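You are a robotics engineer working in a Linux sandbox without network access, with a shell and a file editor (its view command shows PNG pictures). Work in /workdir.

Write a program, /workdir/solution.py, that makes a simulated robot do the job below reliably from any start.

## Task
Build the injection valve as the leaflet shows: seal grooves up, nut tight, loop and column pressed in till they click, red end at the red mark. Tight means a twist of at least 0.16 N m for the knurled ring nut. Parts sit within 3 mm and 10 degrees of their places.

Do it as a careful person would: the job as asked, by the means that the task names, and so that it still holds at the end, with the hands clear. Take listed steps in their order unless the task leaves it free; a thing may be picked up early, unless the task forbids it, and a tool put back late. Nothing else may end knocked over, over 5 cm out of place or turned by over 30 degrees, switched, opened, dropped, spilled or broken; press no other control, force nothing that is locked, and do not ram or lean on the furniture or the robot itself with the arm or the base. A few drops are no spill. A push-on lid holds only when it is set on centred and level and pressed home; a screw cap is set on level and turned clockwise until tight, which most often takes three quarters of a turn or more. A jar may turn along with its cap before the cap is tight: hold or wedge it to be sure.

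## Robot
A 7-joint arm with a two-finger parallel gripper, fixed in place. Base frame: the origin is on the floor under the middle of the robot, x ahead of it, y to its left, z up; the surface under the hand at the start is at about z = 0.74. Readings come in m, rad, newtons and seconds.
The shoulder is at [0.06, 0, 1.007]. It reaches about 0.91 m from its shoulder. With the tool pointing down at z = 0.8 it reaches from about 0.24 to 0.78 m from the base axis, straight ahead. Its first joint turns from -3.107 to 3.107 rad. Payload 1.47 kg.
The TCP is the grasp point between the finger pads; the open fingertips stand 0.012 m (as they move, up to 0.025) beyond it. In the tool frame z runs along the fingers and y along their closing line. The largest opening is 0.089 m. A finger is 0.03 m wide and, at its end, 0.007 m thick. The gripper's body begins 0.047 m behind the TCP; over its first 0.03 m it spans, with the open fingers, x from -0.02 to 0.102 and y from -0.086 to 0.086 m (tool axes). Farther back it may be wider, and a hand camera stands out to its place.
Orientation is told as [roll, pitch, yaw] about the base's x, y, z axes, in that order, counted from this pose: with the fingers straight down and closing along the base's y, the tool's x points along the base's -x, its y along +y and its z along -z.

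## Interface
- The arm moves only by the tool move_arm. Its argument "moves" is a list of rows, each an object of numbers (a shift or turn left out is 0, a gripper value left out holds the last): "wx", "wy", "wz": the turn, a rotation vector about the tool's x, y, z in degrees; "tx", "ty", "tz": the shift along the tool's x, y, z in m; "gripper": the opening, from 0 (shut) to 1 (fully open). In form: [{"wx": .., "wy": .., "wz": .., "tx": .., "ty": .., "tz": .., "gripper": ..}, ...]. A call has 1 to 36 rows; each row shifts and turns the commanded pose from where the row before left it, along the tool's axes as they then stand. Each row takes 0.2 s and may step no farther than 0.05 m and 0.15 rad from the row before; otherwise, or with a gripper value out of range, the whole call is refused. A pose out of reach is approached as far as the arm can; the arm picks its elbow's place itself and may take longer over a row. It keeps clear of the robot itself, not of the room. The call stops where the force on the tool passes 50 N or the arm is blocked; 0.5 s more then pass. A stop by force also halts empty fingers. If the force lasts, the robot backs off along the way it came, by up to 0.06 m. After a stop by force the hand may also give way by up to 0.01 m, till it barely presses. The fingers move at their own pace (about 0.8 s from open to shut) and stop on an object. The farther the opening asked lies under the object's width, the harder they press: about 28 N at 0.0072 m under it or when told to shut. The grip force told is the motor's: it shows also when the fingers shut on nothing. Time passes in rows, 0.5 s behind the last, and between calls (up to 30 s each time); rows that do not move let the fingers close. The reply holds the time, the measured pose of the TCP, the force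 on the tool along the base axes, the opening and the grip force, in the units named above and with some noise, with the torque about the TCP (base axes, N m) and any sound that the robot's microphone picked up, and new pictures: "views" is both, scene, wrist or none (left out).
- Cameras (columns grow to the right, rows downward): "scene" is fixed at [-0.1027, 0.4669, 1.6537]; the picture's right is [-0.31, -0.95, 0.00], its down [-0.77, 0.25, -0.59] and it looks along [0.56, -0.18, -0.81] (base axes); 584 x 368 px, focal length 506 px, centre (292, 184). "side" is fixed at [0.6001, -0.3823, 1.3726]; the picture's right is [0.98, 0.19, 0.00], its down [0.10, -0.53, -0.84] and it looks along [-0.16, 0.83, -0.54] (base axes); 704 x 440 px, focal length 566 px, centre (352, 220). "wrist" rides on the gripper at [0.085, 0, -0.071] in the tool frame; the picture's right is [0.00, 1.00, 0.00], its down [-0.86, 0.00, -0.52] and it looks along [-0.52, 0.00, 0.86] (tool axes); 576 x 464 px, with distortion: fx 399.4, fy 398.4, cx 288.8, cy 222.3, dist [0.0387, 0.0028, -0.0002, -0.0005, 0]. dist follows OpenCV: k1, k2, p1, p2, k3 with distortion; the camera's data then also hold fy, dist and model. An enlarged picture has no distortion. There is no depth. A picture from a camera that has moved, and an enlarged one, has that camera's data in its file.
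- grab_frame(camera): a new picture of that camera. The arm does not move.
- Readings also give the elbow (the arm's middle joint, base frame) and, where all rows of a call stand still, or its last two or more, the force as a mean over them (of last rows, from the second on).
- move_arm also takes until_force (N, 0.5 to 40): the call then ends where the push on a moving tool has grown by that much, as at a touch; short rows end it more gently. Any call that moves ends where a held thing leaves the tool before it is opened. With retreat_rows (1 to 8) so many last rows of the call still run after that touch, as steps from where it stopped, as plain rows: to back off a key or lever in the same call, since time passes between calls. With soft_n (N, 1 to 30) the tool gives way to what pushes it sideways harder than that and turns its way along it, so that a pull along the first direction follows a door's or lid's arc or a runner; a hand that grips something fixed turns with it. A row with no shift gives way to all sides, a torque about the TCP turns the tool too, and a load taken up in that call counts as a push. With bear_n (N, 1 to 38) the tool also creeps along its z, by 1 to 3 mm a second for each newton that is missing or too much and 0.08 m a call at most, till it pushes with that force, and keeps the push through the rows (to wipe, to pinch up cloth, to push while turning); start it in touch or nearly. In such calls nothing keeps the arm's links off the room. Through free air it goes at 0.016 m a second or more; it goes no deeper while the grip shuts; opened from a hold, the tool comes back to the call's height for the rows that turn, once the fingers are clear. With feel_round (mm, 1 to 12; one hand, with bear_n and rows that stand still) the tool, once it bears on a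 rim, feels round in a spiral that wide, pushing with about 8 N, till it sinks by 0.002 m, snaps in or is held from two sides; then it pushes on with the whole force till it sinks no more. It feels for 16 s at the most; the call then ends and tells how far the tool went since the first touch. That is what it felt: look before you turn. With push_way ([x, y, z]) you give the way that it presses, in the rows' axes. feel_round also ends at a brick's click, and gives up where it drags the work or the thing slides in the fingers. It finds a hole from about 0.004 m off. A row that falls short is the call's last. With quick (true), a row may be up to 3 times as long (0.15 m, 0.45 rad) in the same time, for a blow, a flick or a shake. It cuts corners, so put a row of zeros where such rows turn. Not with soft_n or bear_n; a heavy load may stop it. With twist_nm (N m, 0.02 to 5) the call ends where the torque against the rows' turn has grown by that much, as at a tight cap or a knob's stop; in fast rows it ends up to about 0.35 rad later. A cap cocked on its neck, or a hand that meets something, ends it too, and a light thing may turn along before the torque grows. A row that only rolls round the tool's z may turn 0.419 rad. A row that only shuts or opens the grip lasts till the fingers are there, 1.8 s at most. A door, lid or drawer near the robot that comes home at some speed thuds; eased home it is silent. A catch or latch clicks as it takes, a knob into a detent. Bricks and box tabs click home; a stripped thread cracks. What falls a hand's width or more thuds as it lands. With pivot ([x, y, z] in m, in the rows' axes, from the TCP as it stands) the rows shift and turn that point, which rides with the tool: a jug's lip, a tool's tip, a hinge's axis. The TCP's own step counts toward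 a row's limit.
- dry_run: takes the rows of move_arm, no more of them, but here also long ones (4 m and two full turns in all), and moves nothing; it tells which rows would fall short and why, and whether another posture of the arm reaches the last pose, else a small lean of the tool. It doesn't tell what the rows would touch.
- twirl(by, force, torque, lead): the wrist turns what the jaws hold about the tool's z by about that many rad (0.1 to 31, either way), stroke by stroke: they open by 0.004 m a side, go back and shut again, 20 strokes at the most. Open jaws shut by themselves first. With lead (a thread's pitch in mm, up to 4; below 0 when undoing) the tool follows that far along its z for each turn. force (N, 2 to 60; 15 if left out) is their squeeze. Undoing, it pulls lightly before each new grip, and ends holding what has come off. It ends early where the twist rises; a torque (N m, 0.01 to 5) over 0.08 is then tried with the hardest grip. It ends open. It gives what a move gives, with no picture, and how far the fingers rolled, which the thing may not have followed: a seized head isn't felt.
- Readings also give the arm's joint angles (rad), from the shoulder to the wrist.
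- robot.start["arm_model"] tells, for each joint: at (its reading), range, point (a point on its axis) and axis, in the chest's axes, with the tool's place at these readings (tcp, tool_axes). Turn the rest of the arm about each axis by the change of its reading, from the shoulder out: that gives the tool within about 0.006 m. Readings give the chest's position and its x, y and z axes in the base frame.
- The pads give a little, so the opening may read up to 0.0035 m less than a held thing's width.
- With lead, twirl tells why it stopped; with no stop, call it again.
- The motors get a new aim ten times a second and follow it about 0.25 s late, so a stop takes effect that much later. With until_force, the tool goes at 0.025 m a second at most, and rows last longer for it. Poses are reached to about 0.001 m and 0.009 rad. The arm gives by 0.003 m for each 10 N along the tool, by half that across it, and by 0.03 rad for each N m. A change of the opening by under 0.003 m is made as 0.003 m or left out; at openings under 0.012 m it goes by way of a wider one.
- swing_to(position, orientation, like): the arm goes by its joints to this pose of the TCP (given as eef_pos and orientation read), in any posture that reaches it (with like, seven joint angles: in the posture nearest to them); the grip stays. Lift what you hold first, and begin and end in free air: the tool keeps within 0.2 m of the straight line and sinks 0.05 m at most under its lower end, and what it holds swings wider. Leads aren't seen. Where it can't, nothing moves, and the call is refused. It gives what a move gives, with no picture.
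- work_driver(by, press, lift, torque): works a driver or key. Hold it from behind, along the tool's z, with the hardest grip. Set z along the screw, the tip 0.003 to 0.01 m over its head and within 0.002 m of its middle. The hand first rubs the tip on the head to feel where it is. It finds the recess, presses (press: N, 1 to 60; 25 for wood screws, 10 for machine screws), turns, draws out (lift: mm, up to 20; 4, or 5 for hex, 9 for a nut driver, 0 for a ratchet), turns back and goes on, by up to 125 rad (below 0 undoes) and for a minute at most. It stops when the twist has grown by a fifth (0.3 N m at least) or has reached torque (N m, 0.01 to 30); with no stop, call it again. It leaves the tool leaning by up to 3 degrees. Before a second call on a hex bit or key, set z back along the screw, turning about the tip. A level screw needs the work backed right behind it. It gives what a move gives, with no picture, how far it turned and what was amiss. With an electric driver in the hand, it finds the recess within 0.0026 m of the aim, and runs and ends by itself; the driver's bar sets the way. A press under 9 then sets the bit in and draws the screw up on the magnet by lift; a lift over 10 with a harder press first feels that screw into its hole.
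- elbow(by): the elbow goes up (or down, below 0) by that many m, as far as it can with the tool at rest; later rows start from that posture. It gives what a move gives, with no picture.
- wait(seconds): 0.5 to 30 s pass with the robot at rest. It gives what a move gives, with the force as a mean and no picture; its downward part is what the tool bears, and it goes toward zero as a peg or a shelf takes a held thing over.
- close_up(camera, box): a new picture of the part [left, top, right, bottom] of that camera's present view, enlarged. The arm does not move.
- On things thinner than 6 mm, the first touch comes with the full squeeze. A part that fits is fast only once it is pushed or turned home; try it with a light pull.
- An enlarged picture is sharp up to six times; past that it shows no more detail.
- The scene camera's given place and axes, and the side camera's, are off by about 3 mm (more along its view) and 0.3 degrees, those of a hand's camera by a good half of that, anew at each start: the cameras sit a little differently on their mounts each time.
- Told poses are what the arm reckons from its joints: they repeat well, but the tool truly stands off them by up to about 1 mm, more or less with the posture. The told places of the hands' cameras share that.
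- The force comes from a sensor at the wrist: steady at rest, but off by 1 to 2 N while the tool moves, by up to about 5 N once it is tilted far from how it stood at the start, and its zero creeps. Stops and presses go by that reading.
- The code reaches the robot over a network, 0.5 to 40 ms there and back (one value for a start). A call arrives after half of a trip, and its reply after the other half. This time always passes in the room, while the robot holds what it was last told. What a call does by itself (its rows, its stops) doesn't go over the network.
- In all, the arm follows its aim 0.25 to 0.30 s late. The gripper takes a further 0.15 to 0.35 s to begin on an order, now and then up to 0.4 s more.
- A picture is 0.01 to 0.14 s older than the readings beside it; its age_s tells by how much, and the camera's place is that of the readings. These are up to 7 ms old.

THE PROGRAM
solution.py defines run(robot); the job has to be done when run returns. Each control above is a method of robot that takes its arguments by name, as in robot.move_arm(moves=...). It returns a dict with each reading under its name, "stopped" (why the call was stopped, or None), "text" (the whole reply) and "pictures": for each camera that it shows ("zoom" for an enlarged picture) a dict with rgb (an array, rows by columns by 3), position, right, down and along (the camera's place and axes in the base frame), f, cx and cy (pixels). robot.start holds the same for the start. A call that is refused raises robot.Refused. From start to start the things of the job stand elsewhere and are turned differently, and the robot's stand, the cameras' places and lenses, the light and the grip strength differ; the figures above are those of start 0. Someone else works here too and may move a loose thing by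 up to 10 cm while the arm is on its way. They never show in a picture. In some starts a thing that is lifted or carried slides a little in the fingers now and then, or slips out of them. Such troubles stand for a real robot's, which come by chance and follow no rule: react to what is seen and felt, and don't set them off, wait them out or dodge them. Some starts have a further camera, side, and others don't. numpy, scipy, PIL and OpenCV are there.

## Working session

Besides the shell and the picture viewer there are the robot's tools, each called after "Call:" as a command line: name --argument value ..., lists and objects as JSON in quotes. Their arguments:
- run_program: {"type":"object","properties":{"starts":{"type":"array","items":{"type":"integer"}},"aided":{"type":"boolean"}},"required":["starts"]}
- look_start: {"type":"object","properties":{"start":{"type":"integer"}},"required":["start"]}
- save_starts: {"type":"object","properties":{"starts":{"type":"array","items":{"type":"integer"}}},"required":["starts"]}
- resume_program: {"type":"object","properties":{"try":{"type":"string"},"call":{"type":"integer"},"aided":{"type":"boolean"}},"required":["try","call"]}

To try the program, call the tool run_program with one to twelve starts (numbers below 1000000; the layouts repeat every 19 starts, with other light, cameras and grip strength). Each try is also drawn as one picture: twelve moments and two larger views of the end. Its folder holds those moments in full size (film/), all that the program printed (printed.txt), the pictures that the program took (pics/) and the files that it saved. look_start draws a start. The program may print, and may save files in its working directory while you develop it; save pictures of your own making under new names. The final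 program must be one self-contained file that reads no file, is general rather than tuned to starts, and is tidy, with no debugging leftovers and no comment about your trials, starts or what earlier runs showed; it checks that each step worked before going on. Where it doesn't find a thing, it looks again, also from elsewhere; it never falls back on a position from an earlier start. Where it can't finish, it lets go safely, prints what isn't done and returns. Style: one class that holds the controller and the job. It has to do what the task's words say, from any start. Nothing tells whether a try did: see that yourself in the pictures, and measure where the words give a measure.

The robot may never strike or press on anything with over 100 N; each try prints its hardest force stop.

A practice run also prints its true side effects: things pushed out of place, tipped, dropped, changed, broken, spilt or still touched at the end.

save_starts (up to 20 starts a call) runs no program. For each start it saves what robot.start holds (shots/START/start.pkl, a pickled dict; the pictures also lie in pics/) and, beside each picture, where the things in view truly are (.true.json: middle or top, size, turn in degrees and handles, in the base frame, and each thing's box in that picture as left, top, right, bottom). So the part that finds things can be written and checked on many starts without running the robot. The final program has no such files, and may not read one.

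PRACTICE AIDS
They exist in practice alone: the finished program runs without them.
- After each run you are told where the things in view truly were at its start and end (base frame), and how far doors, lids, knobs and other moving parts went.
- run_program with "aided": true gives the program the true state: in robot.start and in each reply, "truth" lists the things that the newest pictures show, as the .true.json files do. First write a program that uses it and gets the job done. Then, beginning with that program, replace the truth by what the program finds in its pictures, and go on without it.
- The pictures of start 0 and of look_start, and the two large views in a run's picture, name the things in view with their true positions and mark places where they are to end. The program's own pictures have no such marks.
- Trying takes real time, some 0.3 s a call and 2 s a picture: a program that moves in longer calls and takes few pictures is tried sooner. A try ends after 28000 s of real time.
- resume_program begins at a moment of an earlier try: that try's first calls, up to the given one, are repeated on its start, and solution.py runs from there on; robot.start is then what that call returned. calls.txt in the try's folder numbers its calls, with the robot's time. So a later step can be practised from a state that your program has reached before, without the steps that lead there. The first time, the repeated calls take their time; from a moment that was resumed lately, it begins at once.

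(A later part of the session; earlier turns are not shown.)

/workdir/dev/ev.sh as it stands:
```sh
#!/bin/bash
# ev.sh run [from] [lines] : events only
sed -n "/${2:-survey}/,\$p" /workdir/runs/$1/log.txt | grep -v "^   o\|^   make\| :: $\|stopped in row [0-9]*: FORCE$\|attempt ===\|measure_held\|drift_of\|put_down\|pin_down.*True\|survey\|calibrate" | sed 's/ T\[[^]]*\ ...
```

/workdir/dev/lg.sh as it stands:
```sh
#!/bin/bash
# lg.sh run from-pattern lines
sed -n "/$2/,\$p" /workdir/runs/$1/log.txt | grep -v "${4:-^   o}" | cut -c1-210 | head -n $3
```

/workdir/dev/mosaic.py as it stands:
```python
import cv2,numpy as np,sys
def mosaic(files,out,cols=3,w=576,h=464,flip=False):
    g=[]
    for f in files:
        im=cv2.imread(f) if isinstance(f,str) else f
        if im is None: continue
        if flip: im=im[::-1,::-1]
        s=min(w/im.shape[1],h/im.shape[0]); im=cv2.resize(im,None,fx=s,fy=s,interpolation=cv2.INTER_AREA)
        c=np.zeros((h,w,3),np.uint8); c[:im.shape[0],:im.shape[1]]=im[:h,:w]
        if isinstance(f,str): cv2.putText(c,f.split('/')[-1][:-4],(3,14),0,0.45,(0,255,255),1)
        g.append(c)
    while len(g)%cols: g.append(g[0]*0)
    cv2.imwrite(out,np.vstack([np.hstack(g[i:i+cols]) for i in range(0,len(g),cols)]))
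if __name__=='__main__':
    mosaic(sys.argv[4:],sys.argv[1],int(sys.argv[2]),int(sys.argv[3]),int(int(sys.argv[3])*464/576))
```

Call:
run_program --starts '[13,18,10,2,3,4]' --aided true

```text
start 13: the program ran to its end; ended at 568 s after 321 calls; force stops 0; side effects: none; picture: runs/026_start13/film.png
truly, at the start (base frame, m): thrust bearing middle [0.493, 0.594, 0.744], turned 138.0 degrees; rotor shaft middle [0.554, 0.52, 0.759], turned 163.0 degrees; rotor seal middle [0.291, 0.548, 0.744], turned -11.0 degrees; stator ring middle [0.37, 0.332, 0.753], turned -21.0 degrees; stator middle [0.483, 0.285, 0.751], turned 47.0 degrees; waste vial middle [0.596, 0.34, 0.764], turned -101.0 degrees; knurled ring nut middle [0.526, 0.216, 0.765], turned -147.0 degrees; sample loop middle [0.426, 0.57, 0.788], turned -33.0 degrees; trap column middle [0.548, 0.352, 0.747], turned 40.0 degrees; valve parts stand middle [0.405, 0.583, 0.752], turned -33.0 degrees
truly, at the end (base frame, m): thrust bearing middle [0.393, 0.47, 0.817], turned 138.0 degrees; rotor shaft middle [0.393, 0.47, 0.818], turned 135.0 degrees; rotor seal middle [0.393, 0.47, 0.835], turned -45.0 degrees; stator ring middle [0.392, 0.47, 0.826], turned 136.0 degrees; stator middle [0.392, 0.47, 0.85], turned 136.0 degrees; waste vial middle [0.48, 0.417, 0.809], turned -85.0 degrees; knurled ring nut middle [0.393, 0.47, 0.827], turned -115.0 degrees; sample loop middle [0.392, 0.47, 0.885], turned -45.0 degrees; trap column middle [0.439, 0.387, 0.797], turned -45.0 degrees; valve parts stand middle [0.405, 0.583, 0.752], turned -33.0 degrees; blue fraction tube middle [0.709, 0.262, 0.789], turned -45.0 degrees; blue sorbent cartridge middle [0.678,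 0.231, 0.777], turned -45.0 degrees; yellow stopcock middle [0.644, 0.197, 0.775], turned -45.0 degrees; valve leaflet middle [0.668, 0.681, 0.873], turned -58.0 degrees; red fraction tube middle [0.74, 0.231, 0.789], turned -45.0 degrees; yellow sorbent cartridge middle [0.709, 0.2, 0.777], turned -45.0 degrees
install ring: it slipped out of the fingers | install ring: it doesn't go in | install nut: it slipped out of the fingers | The valve is built.

start 18: the program ran to its end; ended at 466 s after 261 calls; force stops 0; side effects: none; picture: runs/026_start18/film.png
truly, at the start (base frame, m): thrust bearing middle [0.427, 0.103, 0.744], turned -113.0 degrees; rotor shaft middle [0.382, 0.181, 0.759], turned -99.0 degrees; rotor seal middle [0.449, 0.381, 0.744], turned 145.0 degrees; stator ring middle [0.537, 0.437, 0.753], turned 137.0 degrees; stator middle [0.641, 0.152, 0.751], turned -99.0 degrees; waste vial middle [0.698, 0.034, 0.764], turned 1.0 degrees; knurled ring nut middle [0.483, 0.004, 0.765], turned -134.0 degrees; sample loop middle [0.631, 0.342, 0.788], turned -79.0 degrees; trap column middle [0.58, -0.021, 0.747], turned -103.0 degrees; yellow stopcock middle [0.494, -0.116, 0.775], turned -90.0 degrees; blue sorbent cartridge middle [0.543, -0.116, 0.777], turned -90.0 degrees; blue stopcock middle [0.494, -0.16, 0.775], turned -90.0 degrees; yellow sorbent cartridge middle [0.543, -0.16, 0.777], turned -90.0 degrees; blue fraction tube middle [0.587, -0.116, 0.789], turned -90.0 degrees; red stopcock middle [0.494, -0.204, 0.775], turned -90.0 degrees; red fraction tube middle [0.587, -0.16, 0.789], turned -90.0 degrees
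truly, at the end (base frame, m): thrust bearing middle [0.51, 0.255, 0.817], turned -98.0 degrees; rotor shaft middle [0.51, 0.255, 0.818], turned -93.0 degrees; rotor seal middle [0.51, 0.255, 0.835], turned 87.0 degrees; stator ring middle [0.51, 0.255, 0.826], turned 89.0 degrees; stator middle [0.51, 0.255, 0.85], turned -90.0 degrees; waste vial middle [0.534, 0.155, 0.809], turned 58.0 degrees; knurled ring nut middle [0.51, 0.255, 0.827], turned -83.0 degrees; sample loop middle [0.51, 0.255, 0.885], turned -91.0 degrees; trap column middle [0.484, 0.163, 0.797], turned -90.0 degrees; valve parts stand middle [0.626, 0.366, 0.752], turned -79.0 degrees; blue fraction tube middle [0.587, -0.116, 0.789], turned -90.0 degrees; blue sorbent cartridge middle [0.543, -0.116, 0.777], turned -90.0 degrees; yellow stopcock middle [0.494, -0.116, 0.775], turned -90.0 degrees; red fraction tube middle [0.587, -0.16, 0.789], turned -90.0 degrees; yellow sorbent cartridge middle [0.543, -0.16, 0.777], turned -90.0 degrees; blue stopcock middle [0.494, -0.16, 0.775], turned -90.0 degrees
install ring: it slipped out of the fingers | install stator: it slipped out of the fingers | The valve is built.

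start 10: the program ran to its end; ended at 651 s after 315 calls; force stops 0; side effects: none; picture: runs/026_start10/film.png
truly, at the start (base frame, m): thrust bearing middle [0.603, -0.061, 0.744], turned -65.0 degrees; rotor shaft middle [0.738, 0.115, 0.759], turned -162.0 degrees; rotor seal middle [0.413, 0.239, 0.744], turned 150.0 degrees; stator ring middle [0.815, 0.321, 0.753], turned -18.0 degrees; stator middle [0.683, -0.153, 0.751], turned -88.0 degrees; waste vial middle [0.686, 0.161, 0.764], turned 25.0 degrees; knurled ring nut middle [0.48, -0.143, 0.765], turned 95.0 degrees; sample loop middle [0.638, 0.243, 0.788], turned -111.0 degrees; trap column middle [0.485, -0.02, 0.747], turned 112.0 degrees; blue stopcock middle [0.544, -0.26, 0.775], turned -90.0 degrees; red stopcock middle [0.544, -0.304, 0.775], turned -90.0 degrees; yellow stopcock middle [0.544, -0.216, 0.775], turned -90.0 degrees; yellow sorbent cartridge middle [0.593, -0.26, 0.777], turned -90.0 degrees; red sorbent cartridge middle [0.593, -0.304, 0.777], turned -90.0 degrees; blue sorbent cartridge middle [0.593, -0.216, 0.777], turned -90.0 degrees; red fraction tube middle [0.637, -0.26, 0.789], turned -90.0 degrees
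truly, at the end (base frame, m): thrust bearing middle [0.56, 0.155, 0.817], turned -26.0 degrees; rotor shaft middle [0.56, 0.155, 0.818], turned -90.0 degrees; rotor seal middle [0.56, 0.155, 0.835], turned 90.0 degrees; stator ring middle [0.56, 0.155, 0.826], turned -90.0 degrees; stator middle [0.56, 0.155, 0.85], turned -90.0 degrees; waste vial middle [0.686, 0.161, 0.764], turned 25.0 degrees; knurled ring nut middle [0.56, 0.155, 0.827], turned 10.0 degrees; sample loop middle [0.517, -0.195, 0.745], turned 148.0 degrees; trap column middle [0.485, -0.02, 0.747], turned 112.0 degrees; red stopcock middle [0.545, -0.303, 0.775], turned -90.0 degrees; blue stopcock middle [0.545, -0.26, 0.775], turned -90.0 degrees; yellow stopcock middle [0.546, -0.216, 0.775], turned -90.0 degrees; red sorbent cartridge middle [0.593, -0.304, 0.777], turned -90.0 degrees; yellow sorbent cartridge middle [0.594, -0.26, 0.777], turned -90.0 degrees; blue sorbent cartridge middle [0.594, -0.216, 0.777], turned -90.0 degrees; yellow fraction tube middle [0.637, -0.304, 0.789], turned -90.0 degrees
install bearing: it slipped out of the fingers | install loop: it doesn't go in | install loop: the fingers missed it | install loop: there is no way to get at it | install loop: there is no way to get at it | install loop: there is no way to get at it | install loop: there is no way to get at it | install loop: there is no way to get at it | Not fitted: sample loop, trap column, waste vial

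start 2: the program ran to its end; ended at 445 s after 241 calls; force stops 0; side effects: none; picture: runs/026_start2/film.png
truly, at the start (base frame, m): thrust bearing middle [0.231, 0.64, 0.744], turned -162.0 degrees; rotor shaft middle [0.426, 0.743, 0.759], turned 109.0 degrees; rotor seal middle [0.177, 0.616, 0.744], turned -78.0 degrees; stator ring middle [0.267, 0.416, 0.753], turned 38.0 degrees; stator middle [0.511, 0.56, 0.751], turned 24.0 degrees; waste vial middle [0.426, 0.554, 0.764], turned -154.0 degrees; knurled ring nut middle [0.473, 0.296, 0.765], turned -42.0 degrees; sample loop middle [0.345, 0.646, 0.788], turned -35.0 degrees; trap column middle [0.571, 0.461, 0.747], turned 72.0 degrees
truly, at the end (base frame, m): thrust bearing middle [0.321, 0.541, 0.817], turned -162.0 degrees; rotor shaft middle [0.322, 0.541, 0.818], turned 134.0 degrees; rotor seal middle [0.322, 0.541, 0.835], turned -46.0 degrees; stator ring middle [0.321, 0.541, 0.826], turned -45.0 degrees; stator middle [0.322, 0.541, 0.85], turned -46.0 degrees; waste vial middle [0.41, 0.487, 0.809], turned -164.0 degrees; knurled ring nut middle [0.322, 0.541, 0.827], turned -1.0 degrees; sample loop middle [0.322, 0.541, 0.885], turned -46.0 degrees; trap column middle [0.369, 0.457, 0.797], turned -45.0 degrees; valve parts stand middle [0.324, 0.66, 0.752], turned -35.0 degrees; blue fraction tube middle [0.639, 0.333, 0.789], turned -45.0 degrees; blue sorbent cartridge middle [0.607, 0.302, 0.777], turned -45.0 degrees; yellow stopcock middle [0.573, 0.268, 0.775], turned -45.0 degrees; red fraction tube middle [0.67, 0.302, 0.789], turned -45.0 degrees; yellow sorbent cartridge middle [0.639, 0.271, 0.777], turned -45.0 degrees; blue stopcock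 middle [0.604, 0.236, 0.775], turned -45.0 degrees
The valve is built.

start 3: the program ran to its end; ended at 768 s after 427 calls; force stops 0; side effects: none; picture: runs/026_start3/film.png
truly, at the start (base frame, m): thrust bearing middle [0.643, 0.132, 0.744], turned 65.0 degrees; rotor shaft middle [0.712, 0.099, 0.759], turned 25.0 degrees; rotor seal middle [0.457, 0.271, 0.744], turned -125.0 degrees; stator ring middle [0.742, 0.298, 0.753], turned 89.0 degrees; stator middle [0.425, 0.164, 0.751], turned 19.0 degrees; waste vial middle [0.563, 0.012, 0.764], turned 9.0 degrees; knurled ring nut middle [0.462, 0.021, 0.765], turned 100.0 degrees; sample loop middle [0.674, 0.275, 0.788], turned -80.0 degrees; trap column middle [0.645, 0.022, 0.747], turned 169.0 degrees; valve parts stand middle [0.67, 0.3, 0.752], turned -80.0 degrees
truly, at the end (base frame, m): thrust bearing middle [0.56, 0.205, 0.817], turned 47.0 degrees; rotor shaft middle [0.56, 0.205, 0.818], turned 90.0 degrees; rotor seal middle [0.56, 0.205, 0.835], turned -90.0 degrees; stator ring middle [0.56, 0.205, 0.826], turned 90.0 degrees; stator middle [0.56, 0.205, 0.85], turned 89.0 degrees; waste vial middle [0.584, 0.104, 0.809], turned 9.0 degrees; knurled ring nut middle [0.56, 0.205, 0.826], turned 131.0 degrees; sample loop middle [0.56, 0.205, 0.885], turned -92.0 degrees; trap column middle [0.534, 0.113, 0.797], turned -91.0 degrees; valve parts stand middle [0.67, 0.3, 0.752], turned -80.0 degrees; blue fraction tube middle [0.637, -0.166, 0.789], turned -90.0 degrees; blue sorbent cartridge middle [0.593, -0.166, 0.777], turned -90.0 degrees; yellow stopcock middle [0.544, -0.166, 0.775], turned -90.0 degrees; valve leaflet middle [0.89, 0.166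, 0.873], turned -91.0 degrees; red fraction tube middle [0.637, -0.21, 0.789], turned -90.0 degrees; yellow sorbent cartridge middle [0.593, -0.21, 0.777], turned -90.0 degrees
install rotor: it slipped out of the fingers | install rotor: there is no way to get at it | install nut: it doesn't go in | The valve is built.

start 4: the program ran to its end; ended at 515 s after 271 calls; force stops 0; side effects: none; picture: runs/026_start4/film.png
truly, at the start (base frame, m): thrust bearing middle [0.66, 0.522, 0.744], turned 125.0 degrees; rotor shaft middle [0.276, 0.514, 0.759], turned -124.0 degrees; rotor seal middle [0.334, 0.549, 0.744], turned -129.0 degrees; stator ring middle [0.517, 0.705, 0.753], turned 80.0 degrees; stator middle [0.31, 0.44, 0.751], turned 61.0 degrees; waste vial middle [0.461, 0.338, 0.764], turned -151.0 degrees; knurled ring nut middle [0.429, 0.194, 0.765], turned -156.0 degrees; sample loop middle [0.448, 0.594, 0.788], turned -58.0 degrees; trap column middle [0.602, 0.309, 0.747], turned -107.0 degrees; valve parts stand middle [0.435, 0.615, 0.752], turned -58.0 degrees
truly, at the end (base frame, m): thrust bearing middle [0.463, 0.47, 0.817], turned 124.0 degrees; rotor shaft middle [0.463, 0.47, 0.818], turned 135.0 degrees; rotor seal middle [0.463, 0.47, 0.835], turned 135.0 degrees; stator ring middle [0.463, 0.47, 0.826], turned 135.0 degrees; stator middle [0.463, 0.47, 0.85], turned 135.0 degrees; waste vial middle [0.551, 0.417, 0.809], turned -148.0 degrees; knurled ring nut middle [0.463, 0.47, 0.827], turned -139.0 degrees; sample loop middle [0.463, 0.47, 0.885], turned -45.0 degrees; trap column middle [0.51, 0.387, 0.797], turned -45.0 degrees; valve parts stand middle [0.435, 0.616, 0.752], turned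 -57.0 degrees; blue fraction tube middle [0.78, 0.262, 0.789], turned -45.0 degrees; blue sorbent cartridge middle [0.749, 0.231, 0.777], turned -45.0 degrees; yellow stopcock middle [0.715, 0.197, 0.775], turned -45.0 degrees; valve leaflet middle [0.785, 0.671, 0.873], turned -49.0 degrees; red fraction tube middle [0.811, 0.231, 0.789], turned -45.0 degrees; yellow sorbent cartridge middle [0.78, 0.2, 0.777], turned -45.0 degrees
The valve is built.
```

```bash
cd /workdir && dev/ev.sh 026_start10 'choose_grip loop' 70
```

```text
[367] grip loop direct tilt 0>0
install loop: it doesn't go in
[470] search loop [ 514.3 -148.8 745.4] y89.8 t89.6 up-0.0 ERR[1.1 0.1 0.2] true y-90.0 t91
[470 cpu3] grip loop DETOUR [ 514.6 -143.9 745. ] y-15.9 t90.0 tilt 48>48
[510] search loop [ 514.9 -143.3 744.7] y-15.8 t89.0 up0.0 ERR[0.6 0.1 0.3] true y164.0 t91
[510 cpu4] grip loop DETOUR [ 514.6 -143.9 750.4] y-130.5 t84.3 tilt 8>1
install loop: the fingers missed it
[533] search loop [ 514.7 -143.2 745.2] y-15.8 t89.8 up0.0 ERR[0.3 0.2 0.3] true y164.0 t91
[533 cpu5] grip loop NONE
[555 cpu2] shove loop [ 498.7 -154.4 831. ] y133.9 t17.1
[562] search loop [ 514.2 -165.6 745.5] y-19.6 t89.2 up0.0 ERR[0.9 0.4 0.9] true y160.0 t91
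[562 cpu5] grip loop NONE
[584 cpu2] shove loop [ 485.3 -204. 830.9] y-178.9 t17.2
[593] search loop [ 534.6 -168.6 744.5] y-31.7 t89.4 up0.0 ERR[ 1.4 0.3 -0.2] true y148.0 t91
[593 cpu4] grip loop NONE
install loop: there is no way to get at it
[606] search loop [ 534.5 -168.7 744.9] y-31.8 t89.1 up0.0 ERR[1.3 0.2 0.4] true y148.0 t91
[606 cpu5] grip loop NONE
install loop: there is no way to get at it
[620] search loop [ 534.9 -168.7 744.5] y-31.9 t90.0 up-0.0 ERR[ 1.7 0.1 -0.5] true y148.0 t91
[620 cpu2] grip loop NONE
install loop: there is no way to get at it
[631] search loop [ 534.3 -168.9 744.9] y-31.5 t89.4 up0.0 ERR[ 1.2 -0.1 0.2] true y148.0 t91
[631 cpu5] grip loop NONE
install loop: there is no way to get at it
[644] search loop [ 534.7 -169. 744.4] y-31.8 t89.4 up0.0 ERR[ 1.5 -0.1 -0.3] true y148.0 t91
[644 cpu3] grip loop NONE
install loop: there is no way to get at it
Not fitted: sample loop, trap column, waste vial
```

View /workdir/runs/026_start10/film.png

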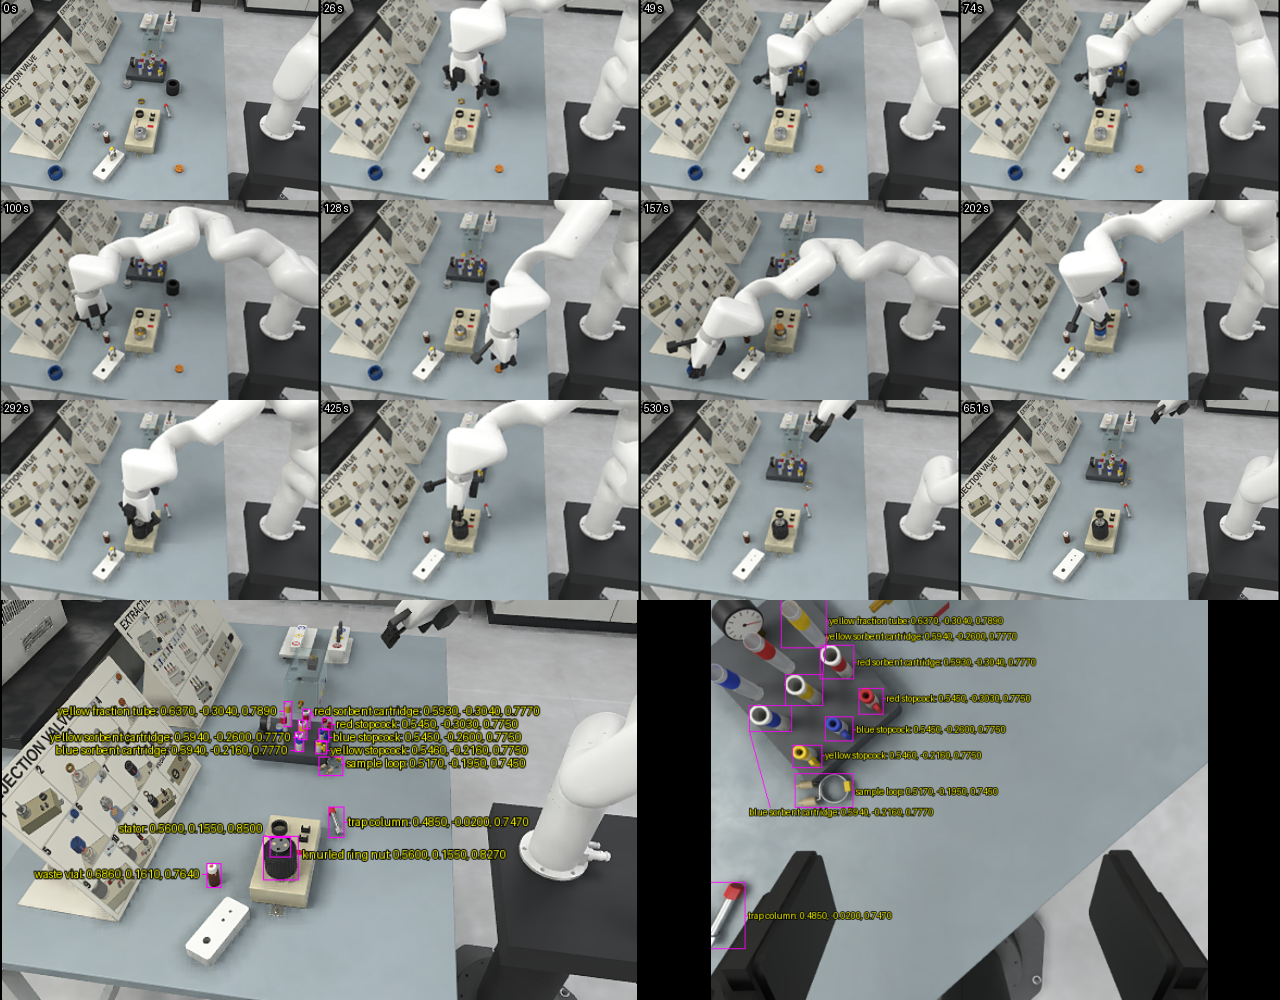

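```bash
cd /workdir && dev/lg.sh 026_start10 'choose_grip loop' 75 XXX | cut -c1-190
```

```text
[367] choose_grip loop direct tilt 0>0 open 43 held [-0. -0. 59.] y90.0 t0.0
   o106 loop 0.81 n163 [638.5 242.8 756.2] y-111.2 t0.0 d[0.1 0.  0. ]
[380]  F[-1.  -0.1  0.2] T[0.03, -0.15, 0.0] w34.1 part [-87.9  77.8  25.9] y-21.2 t0.0 :: 
[383]  F[-0.6 -0.1  0.4] T[0.02, -0.08, 0.01] w34.1 part [ -0.1  -0.9 129.4] y-0.3 t0.3 :: 
   o107 loop 0.58 n121 [558.8 155.  869.9] y-90.1 t0.2 d[-0.9 -0.1  0.4]
   o108 loop 0.56 n118 [559.5 155.2 870.4] y-90.2 t0.4 d[0.7 0.  0. ]
   o109 loop 0.48 n104 [553.1 155.5 860.3] y-90.6 t4.9 d[ 0.3  0.3 -0.1]
   o110 loop 0.50 n102 [547.8 155.1 866.9] y-89.7 t6.4 d[ 0.2 -0.   0.7]
   o111 loop 0.44 n98 [556.4 155.4 861. ] y-90.0 t10.8 d[-0.3  0.3 -0.7]
   o112 loop 0.48 n96 [545.  155.2 868.5] y-90.1 t10.6 d[ 0.2  0.  -0.5]
   o113 loop 0.46 n102 [566.  155.3 868. ] y-90.1 t19.7 d[0.3 0.2 0.3]
   o114 loop 0.39 n74 [537.4 155.4 861.6] y-90.4 t22.7 d[-2.   0.2  0.3]
   o115 loop 0.56 n118 [558.9 155.  869.9] y-89.3 t0.3 d[ 0.1 -0.   0. ]
[383] measure_held held [-1.2  0.2 59.2] y89.2 t0.7 ERR[-0.3  1.  -1.4] true y-90.0 t4
   o116 stator 0.94 n116 [561.1 154.5 838.8] y-89.8 t0.0 d[ 0.5 -0.5  0. ]
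[383] drift_of stator [ 0.48 -0.53] yaw0.3
[384]  F[-0.9 -0.2  0.4] T[0.02, -0.12, 0.01] w34.1 part [  0.9   0.9 122.8] y0.5 t0.1 :: 
[386]  F[-0.8 -0.3  1. ] T[0.03, -0.1, -0.01] w34.1 part [  1.    0.6 120.1] y0.5 t0.1 :: stopped in row 8: FORCE
[391]  F[ 0.5 -0.4  4.3] T[0.04, -0.17, 0.0] w34.1 part [ -0.    2.2 119.7] y-0.0 t0.5 :: 
[392]  F[-0.9 -0.4  1.1] T[0.01, -0.11, 0.01] w34.1 part [ -0.    1.7 119.7] y0.1 t0.2 :: stopped in row 4: FORCE
[396]  F[-0.5 -0.3  4.8] T[0.04, -0.14, -0.01] w34.1 part [  0.2   0.5 119.9] y-0.0 t0.3 :: 
[398]  F[-1.  -0.4  0.7] T[0.03, -0.09, 0.0] w34.1 part [  0.2   0.2 119.9] y0.1 t0.3 :: stopped in row 4: FORCE
[398]  F[-0.8 -0.3  0.1] T[0.03, -0.12, 0.0] w34.1 part [  1.1   0.7 129.9] y0.5 t0.1 :: 
[400]  F[-0.7 -0.4  0.2] T[0.06, -0.1, 0.0] w34.1 part [  0.3  -0.  129.4] y0.1 t0.2 :: 
   o117 loop 0.55 n117 [559.5 154.8 869.4] y-90.2 t1.0 d[-1.1  0.  -0.1]
   o118 loop 0.53 n110 [556.  154.2 865.6] y-89.9 t0.3 d[ 0.2 -0.6  0.3]
   o119 loop 0.46 n101 [554.9 154.9 858.3] y-90.0 t6.7 d[ 1.   0.1 -0.8]
   o120 loop 0.51 n104 [561.6 154.7 874.7] y-90.1 t4.9 d[ 1.2 -0.1  0.6]
   o121 loop 0.44 n97 [559.3 154.4 861.3] y-90.0 t12.6 d[ 1.8 -0.4  0.4]
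   o122 loop 0.48 n95 [547.4 155.  863.4] y-90.2 t12.4 d[-0.6  0.1 -0.1]
   o123 loop 0.43 n97 [561.8 154.7 863.4] y-89.9 t19.4 d[-1.6  0.1  0.7]
   o124 loop 0.37 n71 [540.1 154.7 861.3] y-90.0 t21.4 d[-1.2 -0.2 -0.7]
   o125 loop 0.58 n121 [559.4 154.6 869.4] y-89.4 t1.1 d[-0.1 -0.1  0.1]
[400] measure_held held [-2.4  0.3 59.3] y88.6 t0.4 ERR[-1.   0.9 -1.8] true y-91.0 t5
   o126 stator 0.93 n113 [560.8 154.7 838.9] y-90.0 t0.0 d[ 0.2 -0.3  0.1]
[400] drift_of stator [ 0.17 -0.29] yaw0.1
[401]  F[-0.3 -0.1  0.7] T[0.01, -0.04, 0.0] w34.1 part [  0.6  -0.3 123.1] y0.1 t0.2 :: 
[403]  F[-0.8 -0.1  1.2] T[0.02, -0.09, 0.01] w34.1 part [  0.4  -0.5 119.6] y0.1 t0.3 :: stopped in row 8: FORCE
[408]  F[ 0.6 -0.4  4.5] T[0.1, -0.17, -0.01] w34.1 part [ -0.1   2.1 119.3] y-0.0 t0.6 :: 
[409]  F[-0.4 -0.6  1. ] T[0.06, -0.09, 0.0] w34.1 part [  0.7   0.9 119.5] y0.1 t0.2 :: stopped in row 2: FORCE
[413]  F[ 0.7 -0.5  4.3] T[0.07, -0.18, -0.02] w34.1 part [ -0.5   1.7 119.1] y-0.0 t0.4 :: 
[414]  F[-0.9 -0.2  1. ] T[0.03, -0.13, 0.01] w34.1 part [ -0.2   0.5 119.3] y0.1 t0.2 :: stopped in row 2: FORCE
[415]  F[-0.6 -0.2  0.2] T[0.03, -0.09, 0.0] w34.1 part [  1.2  -0.6 129.6] y0.1 t0.4 :: 
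[416]  F[-0.7 -0.2  0.1] T[0.02, -0.11, 0.0] w34.1 part [  0.1   0.6 130.2] y0.1 t0.3 :: 
   o127 loop 0.47 n99 [560.8 154.7 870.3] y-89.8 t0.3 d[-0.5 -0.2 -0. ]
   o128 loop 0.51 n107 [558.3 154.9 869. ] y-89.6 t1.5 d[-1.4 -0.1 -0.2]
   o129 loop 0.46 n100 [555.6 155.  862.3] y-90.0 t6.0 d[-0.6 -0.1 -0.3]
   o130 loop 0.58 n118 [559.4 154.8 872.5] y-89.9 t4.2 d[ 0.3 -0.2 -0.7]
   o131 loop 0.47 n104 [557.5 154.9 861. ] y-90.3 t11.7 d[-1.3 -0.1 -0.3]
   o132 loop 0.50 n101 [548.9 155.1 870.2] y-89.6 t11.2 d[-0.2 -0.1 -0. ]
   o133 loop 0.42 n93 [563.2 154.8 864.3] y-90.2 t19.7 d[-1.6 -0.1 -0.6]
   o134 loop 0.44 n84 [546.5 155.1 870.1] y-89.5 t19.6 d[-0.6 -0.2  0.1]
   o135 loop 0.56 n115 [559.5 154.6 872.5] y-91.3 t4.2 d[ 0.1 -0.2 -0. ]
[416] measure_held held [-4.2  0.7 57.1] y90.0 t4.7 ERR[-0.3  0.9 -0.9] true y-91.0 t6
   o136 stator 0.93 n115 [560.5 155.1 838.9] y-89.8 t0.0 d[-0.1  0.1  0.1]
[416] drift_of stator [-0.15  0.11] yaw0.2
[418]  F[-0.7 -0.4  0.5] T[0.05, -0.09, 0.0] w34.1 part [ -1.2  -0.5 122.8] y0.2 t0.4 :: 
[419]  F[-0.9 -0.5  0.1] T[0.07, -0.12, 0.0] w34.1 part [ -1.1   0.4 122.3] y0.2 t0.1 :: 
[420]  F[-0.7 -0.4  0.9] T[0.05, -0.09, 0.01] w34.1 part [ -1.2   0.7 121.1] y0.2 t0.1 :: stopped in row 6: FORCE
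[425]  F[ 0.5 -0.3  4.2] T[0.08, -0.15, 0.0] w34.1 part [ -1.5   2.6 121. ] y0.2 t0.4 :: 
[426]  F[-1.  -0.5  0.9] T[0.06, -0.09, 0.0] w34.1 part [ -1.3   1.5 120.8] y0.2 t0.2 :: stopped in row 4: FORCE
[431]  F[-0.2  0.5  4.4] T[0.12, -0.14, 0.0] w34.1 part [ -1.5   1.7 120.6] y0.3 t0.2 :: 
[432]  F[-0.3 -0.3  0.9] T[0.05, -0.1, 0.01] w34.1 part [ -1.4   1.4 120.6] y0.3 t0.2 :: stopped in row 4: FORCE
[433]  F[-0.6 -0.5  0.1] T[0.07, -0.1, 0.0] w34.1 part [ -0.2  -1.  129.4] y0.4 t0.4 :: 
[434]  F[-0.7 -0.4  0.1] T[0.04, -0.1, 0.0] w34.1 part [  1.   -0.5 130. ] y-0.2 t0.4 :: 
   o137 loop 0.46 n94 [559.2 154.  869.8] y-90.3 t1.3 d[-0.9  0.1 -0.3]
   o138 loop 0.51 n105 [556.9 153.6 867.3] y-90.2 t1.3 d[-0.3 -0.4  0.3]
   o139 loop 0.42 n90 [554.  154.  859.1] y-90.3 t5.6 d[-0.1 -0.2 -0.2]
   o140 loop 0.50 n100 [547.3 154.  866.1] y-89.9 t8.7 d[-2.3 -0.1  0.7]
   o141 loop 0.43 n94 [556.8 153.9 858.8] y-90.4 t10.5 d[-1.  -0.2 -0.7]
   o142 loop 0.54 n107 [545.5 154.3 867.1] y-90.1 t11.0 d[ 0.4  0.2 -0.1]
   o143 loop 0.42 n93 [563.4 154.4 861.6] y-90.6 t20.1 d[-0.2  0.3 -0.2]
   o144 loop 0.47 n87 [543.6 154.3 863.1] y-89.8 t19.9 d[-0.7  0.2 -0.1]
   o145 loop 0.53 n108 [559.  154.1 870. ] y-89.3 t1.5 d[-0.2  0.   0.1]
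[434] measure_held held [-5.3  0.6 57.2] y89.0 t5.9 ERR[-0.2  1.1 -1.3] true y-90.0 t6
```

```bash
cd /workdir/runs/026_start10 && python3 ../../dev/mosaic.py /workdir/m.png 2 640 o106_loop.jpg o107_loop.jpg o130_loop.jpg o116_stator.jpg; ls pics | tail -60 | head -5; grep -n "choose_grip loop" -B8 log.txt | head -30 | cut -c1-170
```

```text
295_zoom.json
295_zoom.png
298_zoom.json
298_zoom.png
305_wrist.json
169-[292]  F[-0.7 -0.4  0.4] T[0.07, -0.1, 0.0] w69.9 tool [560.1 154.9 852.2] y-113.5 t0.7 :: fingers rolled: 12.008 | strokes: 5
170-[361]  F[-0.9 -0.1  0.5] T[0.01, -0.13, 0.0] w69.2 tool [560.  154.9 851.7] y-69.0 t0.1 :: fingers rolled: 6.842 | strokes: 9 | stopped: the twist at the wrist rose t
171-[364]  F[-3.5  0.4  2.1] T[0.04, -0.45, -0.23] w54.3 tool [560.  154.9 851.7] y-69.6 t0.1 :: stopped in row 2: the torque grew by the amount asked
172-   o103 nut 0.97 n193 [560.7 154.5 801.3] y-90.0 t0.2 d[ 0.  -0.5 -0.5]
173-   o104 nut 0.97 n193 [560.7 154.5 801.3] y-90.0 t0.2 d[ 0.  -0.5 -0.5]
174-   o105 nut 0.98 n193 [560.6 154.5 801.2] y-90.0 t0.2 d[ 0.2 -0.4  0.5]
175-[367] inspect nut [ 0.53 -0.48  0.  ] ERR[ 0.6 -0.5 -0.7] true y10.0 t0
176-[367 cpu2] attempt === ('nut',) True
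177:[367] choose_grip loop direct tilt 0>0 open 43 held [-0. -0. 59.] y90.0 t0.0
--
274-   o155 loop 0.37 n75 [ 514.7 -143.9  754.1] y-91.1 t0.5 d[-0.   0.1 -0. ]
275-[458] measure_held held [-5.3  0.6 57.2] y89.0 t5.9 ERR[ 1.   1.1 -2.1] true y-90.0 t9
276-[460]  F[-0.7 -0.5  0.5] T[0.06, -0.09, 0.0] w34.1 part [298.8 -45.8   5.8] y0.5 t0.4 :: 
277-[462]  F[-1.2 -0.5  1. ] T[0.1, -0.14, 0.01] w34.1 part [298.7 -46.   -1.1] y0.5 t0.4 :: stopped in row 10: FORCE
278-[465] put_down put down
279-   o156 loop 0.81 n178 [ 514.4 -149.2  743.9] y89.8 t89.7 d[ 0.2 -0.6 -1.1]
280-   o157 loop 0.80 n358 [ 514.3 -148.8  745.4] y89.8 t89.6 d[-0.1  0.   0. ]
281-[470] search loop [ 514.3 -148.8  745.4] y89.8 t89.6 up-0.0 ERR[1.1 0.1 0.2] true y-90.0 t91
282:[470 cpu3] choose_grip loop DETOUR [ 514.6 -143.9  745. ] y-15.9 t90.0 tilt 48>48 open 40 held [-24.4   0.    9.3] y-90.0 t41.6
--
295-   o167 loop 0.79 n162 [ 515.7 -144.4  758.6] y-15.8 t89.5 d[ 0.  -0.  -0.1]
296-[494] measure_held held [-25.6  -0.6   9.7] y-89.6 t42.4 ERR[ 0.3 -0.  -1.1] true y164.0 t90
297-[495]  F[-0.3  0.  -0.1] T[-0.04, -0.02, 0.05] w30.0 part [299.4 -46.3  10.5] y74.1 t89.9 :: 
298-[498]  F[-0.5  0.1  0.7] T[-0.02, -0.03, 0.06] w30.0 part [298.7 -46.    4. ] y74.2 t89.9 :: stopped in row 10: FORCE
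299-[501] put_down put down
300-   o168 loop 0.80 n189 [ 514.9 -143.4  744.3] y-15.8 t88.7 d[-0.  -0.3 -0.6]
301-   o169 loop 0.80 n375 [ 514.9 -143.3  744.7] y-15.8 t89.0 d[0.  0.1 0.4]
302-[510] search loop [ 514.9 -143.3  744.7] y-15.8 t89.0 up0.0 ERR[0.6 0.1 0.3] true y164.0 t91
303:[510 cpu4] choose_grip loop DETOUR [ 514.6 -143.9  750.4] y-130.5 t84.3 tilt 8>1 open 43 held [-42.2   0.   17.3] y-90.0 t83.0
304-   o170 loop 0.80 n182 [ 514.3 -143.1  744.4] y-15.9 t89.5 d[ 0.   0.4 -0.3]
```

View /workdir/m.png

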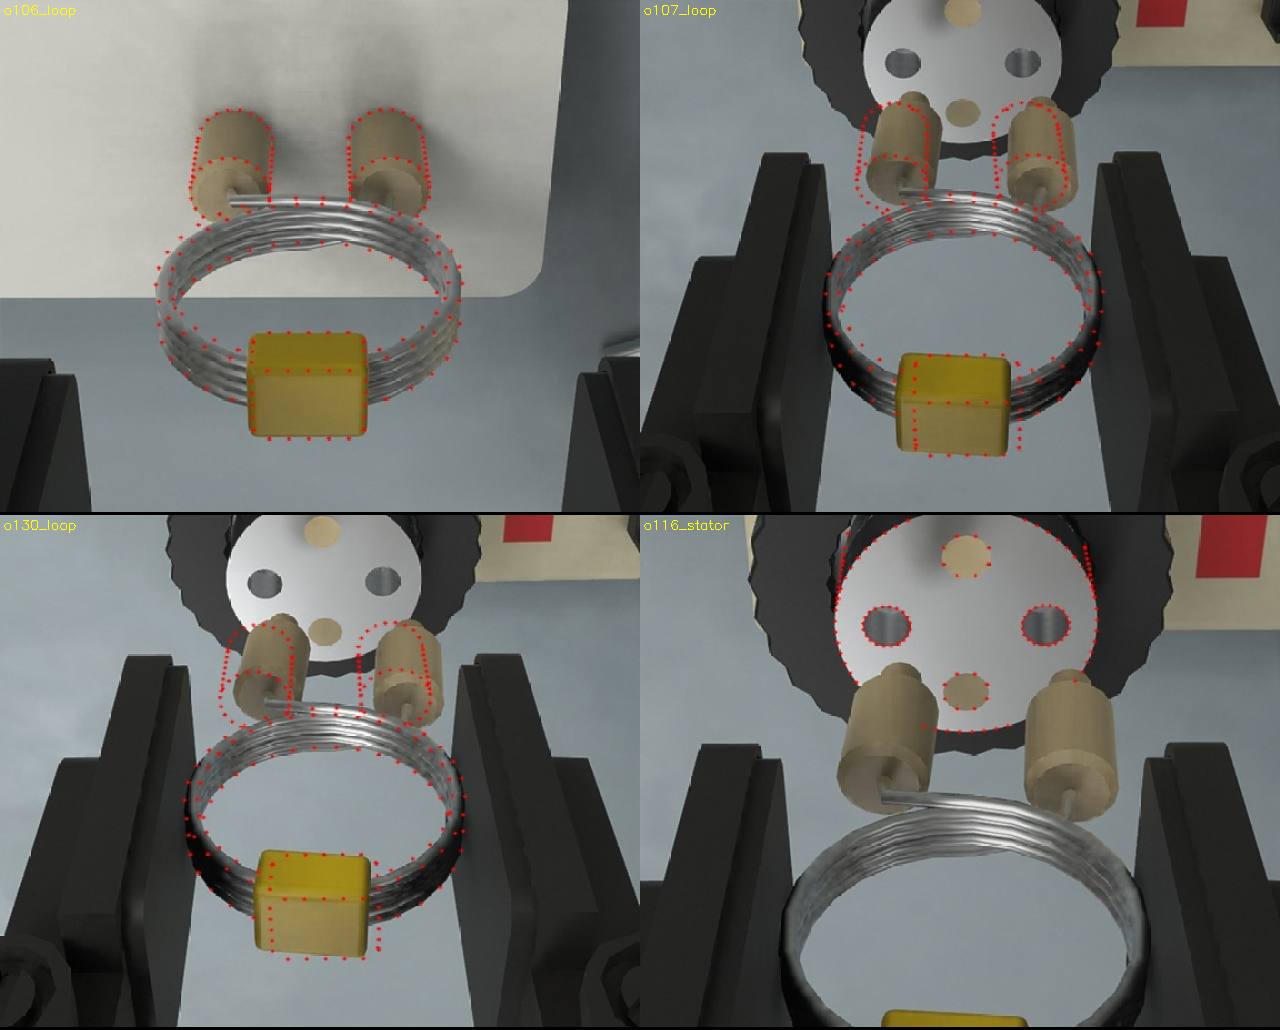

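```bash
cd /workdir && dev/lg.sh 026_start10 '510 cpu4' 12 XXX | cut -c1-190; echo; dev/ev.sh 026_start3 'choose_grip rotor' 42; echo; dev/ev.sh 026_start13 'choose_grip ring' 22
```

```text
[510 cpu4] choose_grip loop DETOUR [ 514.6 -143.9  750.4] y-130.5 t84.3 tilt 8>1 open 43 held [-42.2   0.   17.3] y-90.0 t83.0
   o170 loop 0.80 n182 [ 514.3 -143.1  744.4] y-15.9 t89.5 d[ 0.   0.4 -0.3]
[523]  F[-2.7  0.3  1.6] T[0.02, -0.16, 0.01] w42.8 tool [ 503.5 -179.1  780.9] y-106.1 t7.3 :: stopped in row 7: FORCE
install loop: the fingers missed it
[525 cpu9] attempt === ('loop',) False
   o171 loop 0.81 n192 [ 514.9 -143.5  744.8] y-15.7 t88.8 d[-0.1 -0.1 -0.2]
   o172 loop 0.72 n341 [ 514.7 -143.2  745.2] y-15.8 t89.8 d[0.1 0.  0.4]
[533] search loop [ 514.7 -143.2  745.2] y-15.8 t89.8 up0.0 ERR[0.3 0.2 0.3] true y164.0 t91
[533 cpu5] choose_grip loop NONE
[546]  F[-0.8 -0.3  0.4] T[0.06, -0.09, 0.04] w0.0 tool [ 499.7 -122.5  839.6] y134.2 t17.3 :: 
[549]  F[-0.8  0.2  0.4] T[-0.02, -0.08, 0.0] w0.0 tool [ 498.4 -122.   770.4] y134.0 t17.1 :: 
[553]  F[-0.8  0.   0.3] T[-0.01, -0.1, 0.01] w0.0 tool [ 499.2 -158.9  771.3] y133.9 t17.1 :: stopped in row 15: FORCE

[78 cpu3] grip rotor direct tilt 0>0
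install rotor: it slipped out of the fingers
[160 cpu46] search rotor [455.1 267.1 770.6] y-45.4 t7.2 up-1.0 ERR[-250. 172.2 1.2] true y25.0 t58
[160 cpu9] grip rotor NONE
install rotor: there is no way to get at it
[200 cpu15] search rotor [690.5 89.8 740.7] y24.6 t58.3 up0.5 ERR[-1.2 -0.7 -0.6] true y25.0 t58
[200 cpu7] grip rotor DETOUR [699.3 105.9 740. ] y74.5 t0.0 tilt 17>57
[289 cpu42] search rotor [698.5 104.7 740.1] y74.3 t0.4 up1.0 ERR[-1.6 -1.2 -0.4] true y74.0 t0
[289 cpu2] grip rotor direct tilt 0>-0
[316] inspect rotor [0.28 0.26 0.01] ERR[-0.8 -1.4 -0.6] true y90.0 t0
[316 cpu2] grip seal direct tilt -0>-0
[339] inspect seal [0.41 0.06 0.01] ERR[-0.6 -1.5 -0.3] true y-90.0 t0
[339] grip ring direct tilt 16>16
[380] inspect ring [0.42 0.24 0.01] ERR[-0.6 -0.8 -0.1] true y90.0 t0
[380] grip stator direct tilt -0>-0
[404] inspect stator [0.37 0.55 0. ] ERR[-0.7 -1.5 0.2] true y90.0 t0
[404] grip nut direct tilt 0>-0
install nut: it doesn't go in
[508 cpu1] search nut [422.3 248.5 764.4] y124.4 t89.8 up0.0 ERR[-1.1 -1.4 -2.5] true y124.0 t90
[508 cpu2] grip nut direct tilt -40>50
[549] inspect nut [0.09 5.01 0. ] ERR[-0.9 -1. -0.3] true y131.0 t0
[601] F[ 0.8 0.2 -0.3] w69.1 tool [560. 204.5 851.6] y-118.3 t0.8 :: fingers rolled: 12.008 | strokes: 5
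[638] F[ 0.7 0.4 -0.2] w69.1 tool [559.8 204.5 850. ] y-94.3 t0.3 :: fingers rolled: 6.388 | strokes: 4 | stopped: the twist at the wrist ro
[644] F[-3.3 0. 2.2] w54.7 tool [559.8 204.6 850. ] y-104.5 t0.3 :: stopped in row 11: the torque grew by the amount asked
[647] inspect nut [ 0.26 -0.23 0. ] ERR[-1. -1.3 0.4] true y131.0 t0
[647] grip loop direct tilt 0>0
[675] inspect loop [0.83 0.88 0.02] ERR[-1.4 -0.8 -0.7] true y-91.0 t0
[687] F[ 1.6 1.5 20.1] w0.0 tool [558.1 203.3 939.5] y29.5 t1.2 :: heard: snap
[691] inspect loop [0.51 0.3 0.03] ERR[-0.4 -1.2 -0.3] true y-92.0 t0
[691] press_home True F[ 0.5 0.5 -0.3] w44.8 tool [560.1 203.1 978.9] y29.4 t0.1
[691 cpu2] grip column direct tilt -8>-9
[725] inspect column [0.13 0.75 0.01] ERR[-1.1 -2. 0.4] true y-91.0 t15
[737] F[-0.4 0. 23.3] w0.0 tool [532.8 111.6 825. ] y-90.0 t1.1 :: heard: snap
[741] inspect column [0.17 0.51 0.01] ERR[-1.3 -1.2 0.2] true y-91.0 t15
[741] press_home True F[ 0.5 0.7 -0.4] w44.5 tool [533.4 111.2 865.8] y-90.0 t0.1
[741] grip vial direct tilt 0>0
[766] inspect vial [0.63 0.53 0. ] ERR[-1. -0.8 0.5] true y9.0 t0
The valve is built.

[118] grip ring direct tilt -0>-0
install ring: it slipped out of the fingers
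[139] search ring [319.5 321.2 740. ] y89.2 t0.1 up1.0 ERR[-0.5 -0.8 -0. ] true y-91.0 t180
[139] grip ring direct tilt -0>0
install ring: it doesn't go in
[244 cpu2] search ring [365. 330.5 761.3] y-42.9 t90.0 up-0.0 ERR[ 0.1 -0.1 0.3] true y-43.0 t90
[244 cpu2] grip ring direct tilt 40>-50
[251 cpu2] grip ring direct tilt 40>-50
[286] inspect ring [0.26 0.13 0. ] ERR[ 0.4 -0. -0.2] true y135.0 t0
[286] grip stator direct tilt 0>-0
[288] F[ 0. -0.1 -0.5] w49.7 tool [354.8 444.3 873.8] y-146.1 t50.1 :: out of reach, approached as far as the arm can: row 1 (row 1: the arm
[315] inspect stator [0.49 0.33 0. ] ERR[ 0.6 0.3 -0. ] true y135.0 t0
[315] grip nut direct tilt 0>-0
install nut: it slipped out of the fingers
[334] search nut [488.6 263.8 740. ] y90.0 t0.6 up1.0 ERR[-0.5 -1. -0.1] true y-132.0 t0
[334] grip nut direct tilt -1>0
[369] inspect nut [0.19 5.08 0. ] ERR[-0.2 -0.2 -0.3] true y-118.0 t0
[416] F[ 0.3 -0.4 0.3] w69.5 tool [393.7 470. 852.4] y-103.2 t0.2 :: fingers rolled: 12.008 | strokes: 5
[453] F[ 0.3 -0.5 0.4] w69.8 tool [393.5 469.7 850.7] y-72.0 t0.1 :: fingers rolled: 5.917 | strokes: 4 | stopped: the twist at the wrist ro
[456] F[2.5 1.9 0.2] w55.4 tool [393.4 469.7 850.8] y-73.2 t0.2 :: stopped in row 3: the torque grew by the amount asked
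[459] inspect nut [ 0.51 -0.6 0. ] ERR[-0.3 -0.6 -1. ] true y-115.0 t0
[459] grip loop direct tilt -0>-0
```

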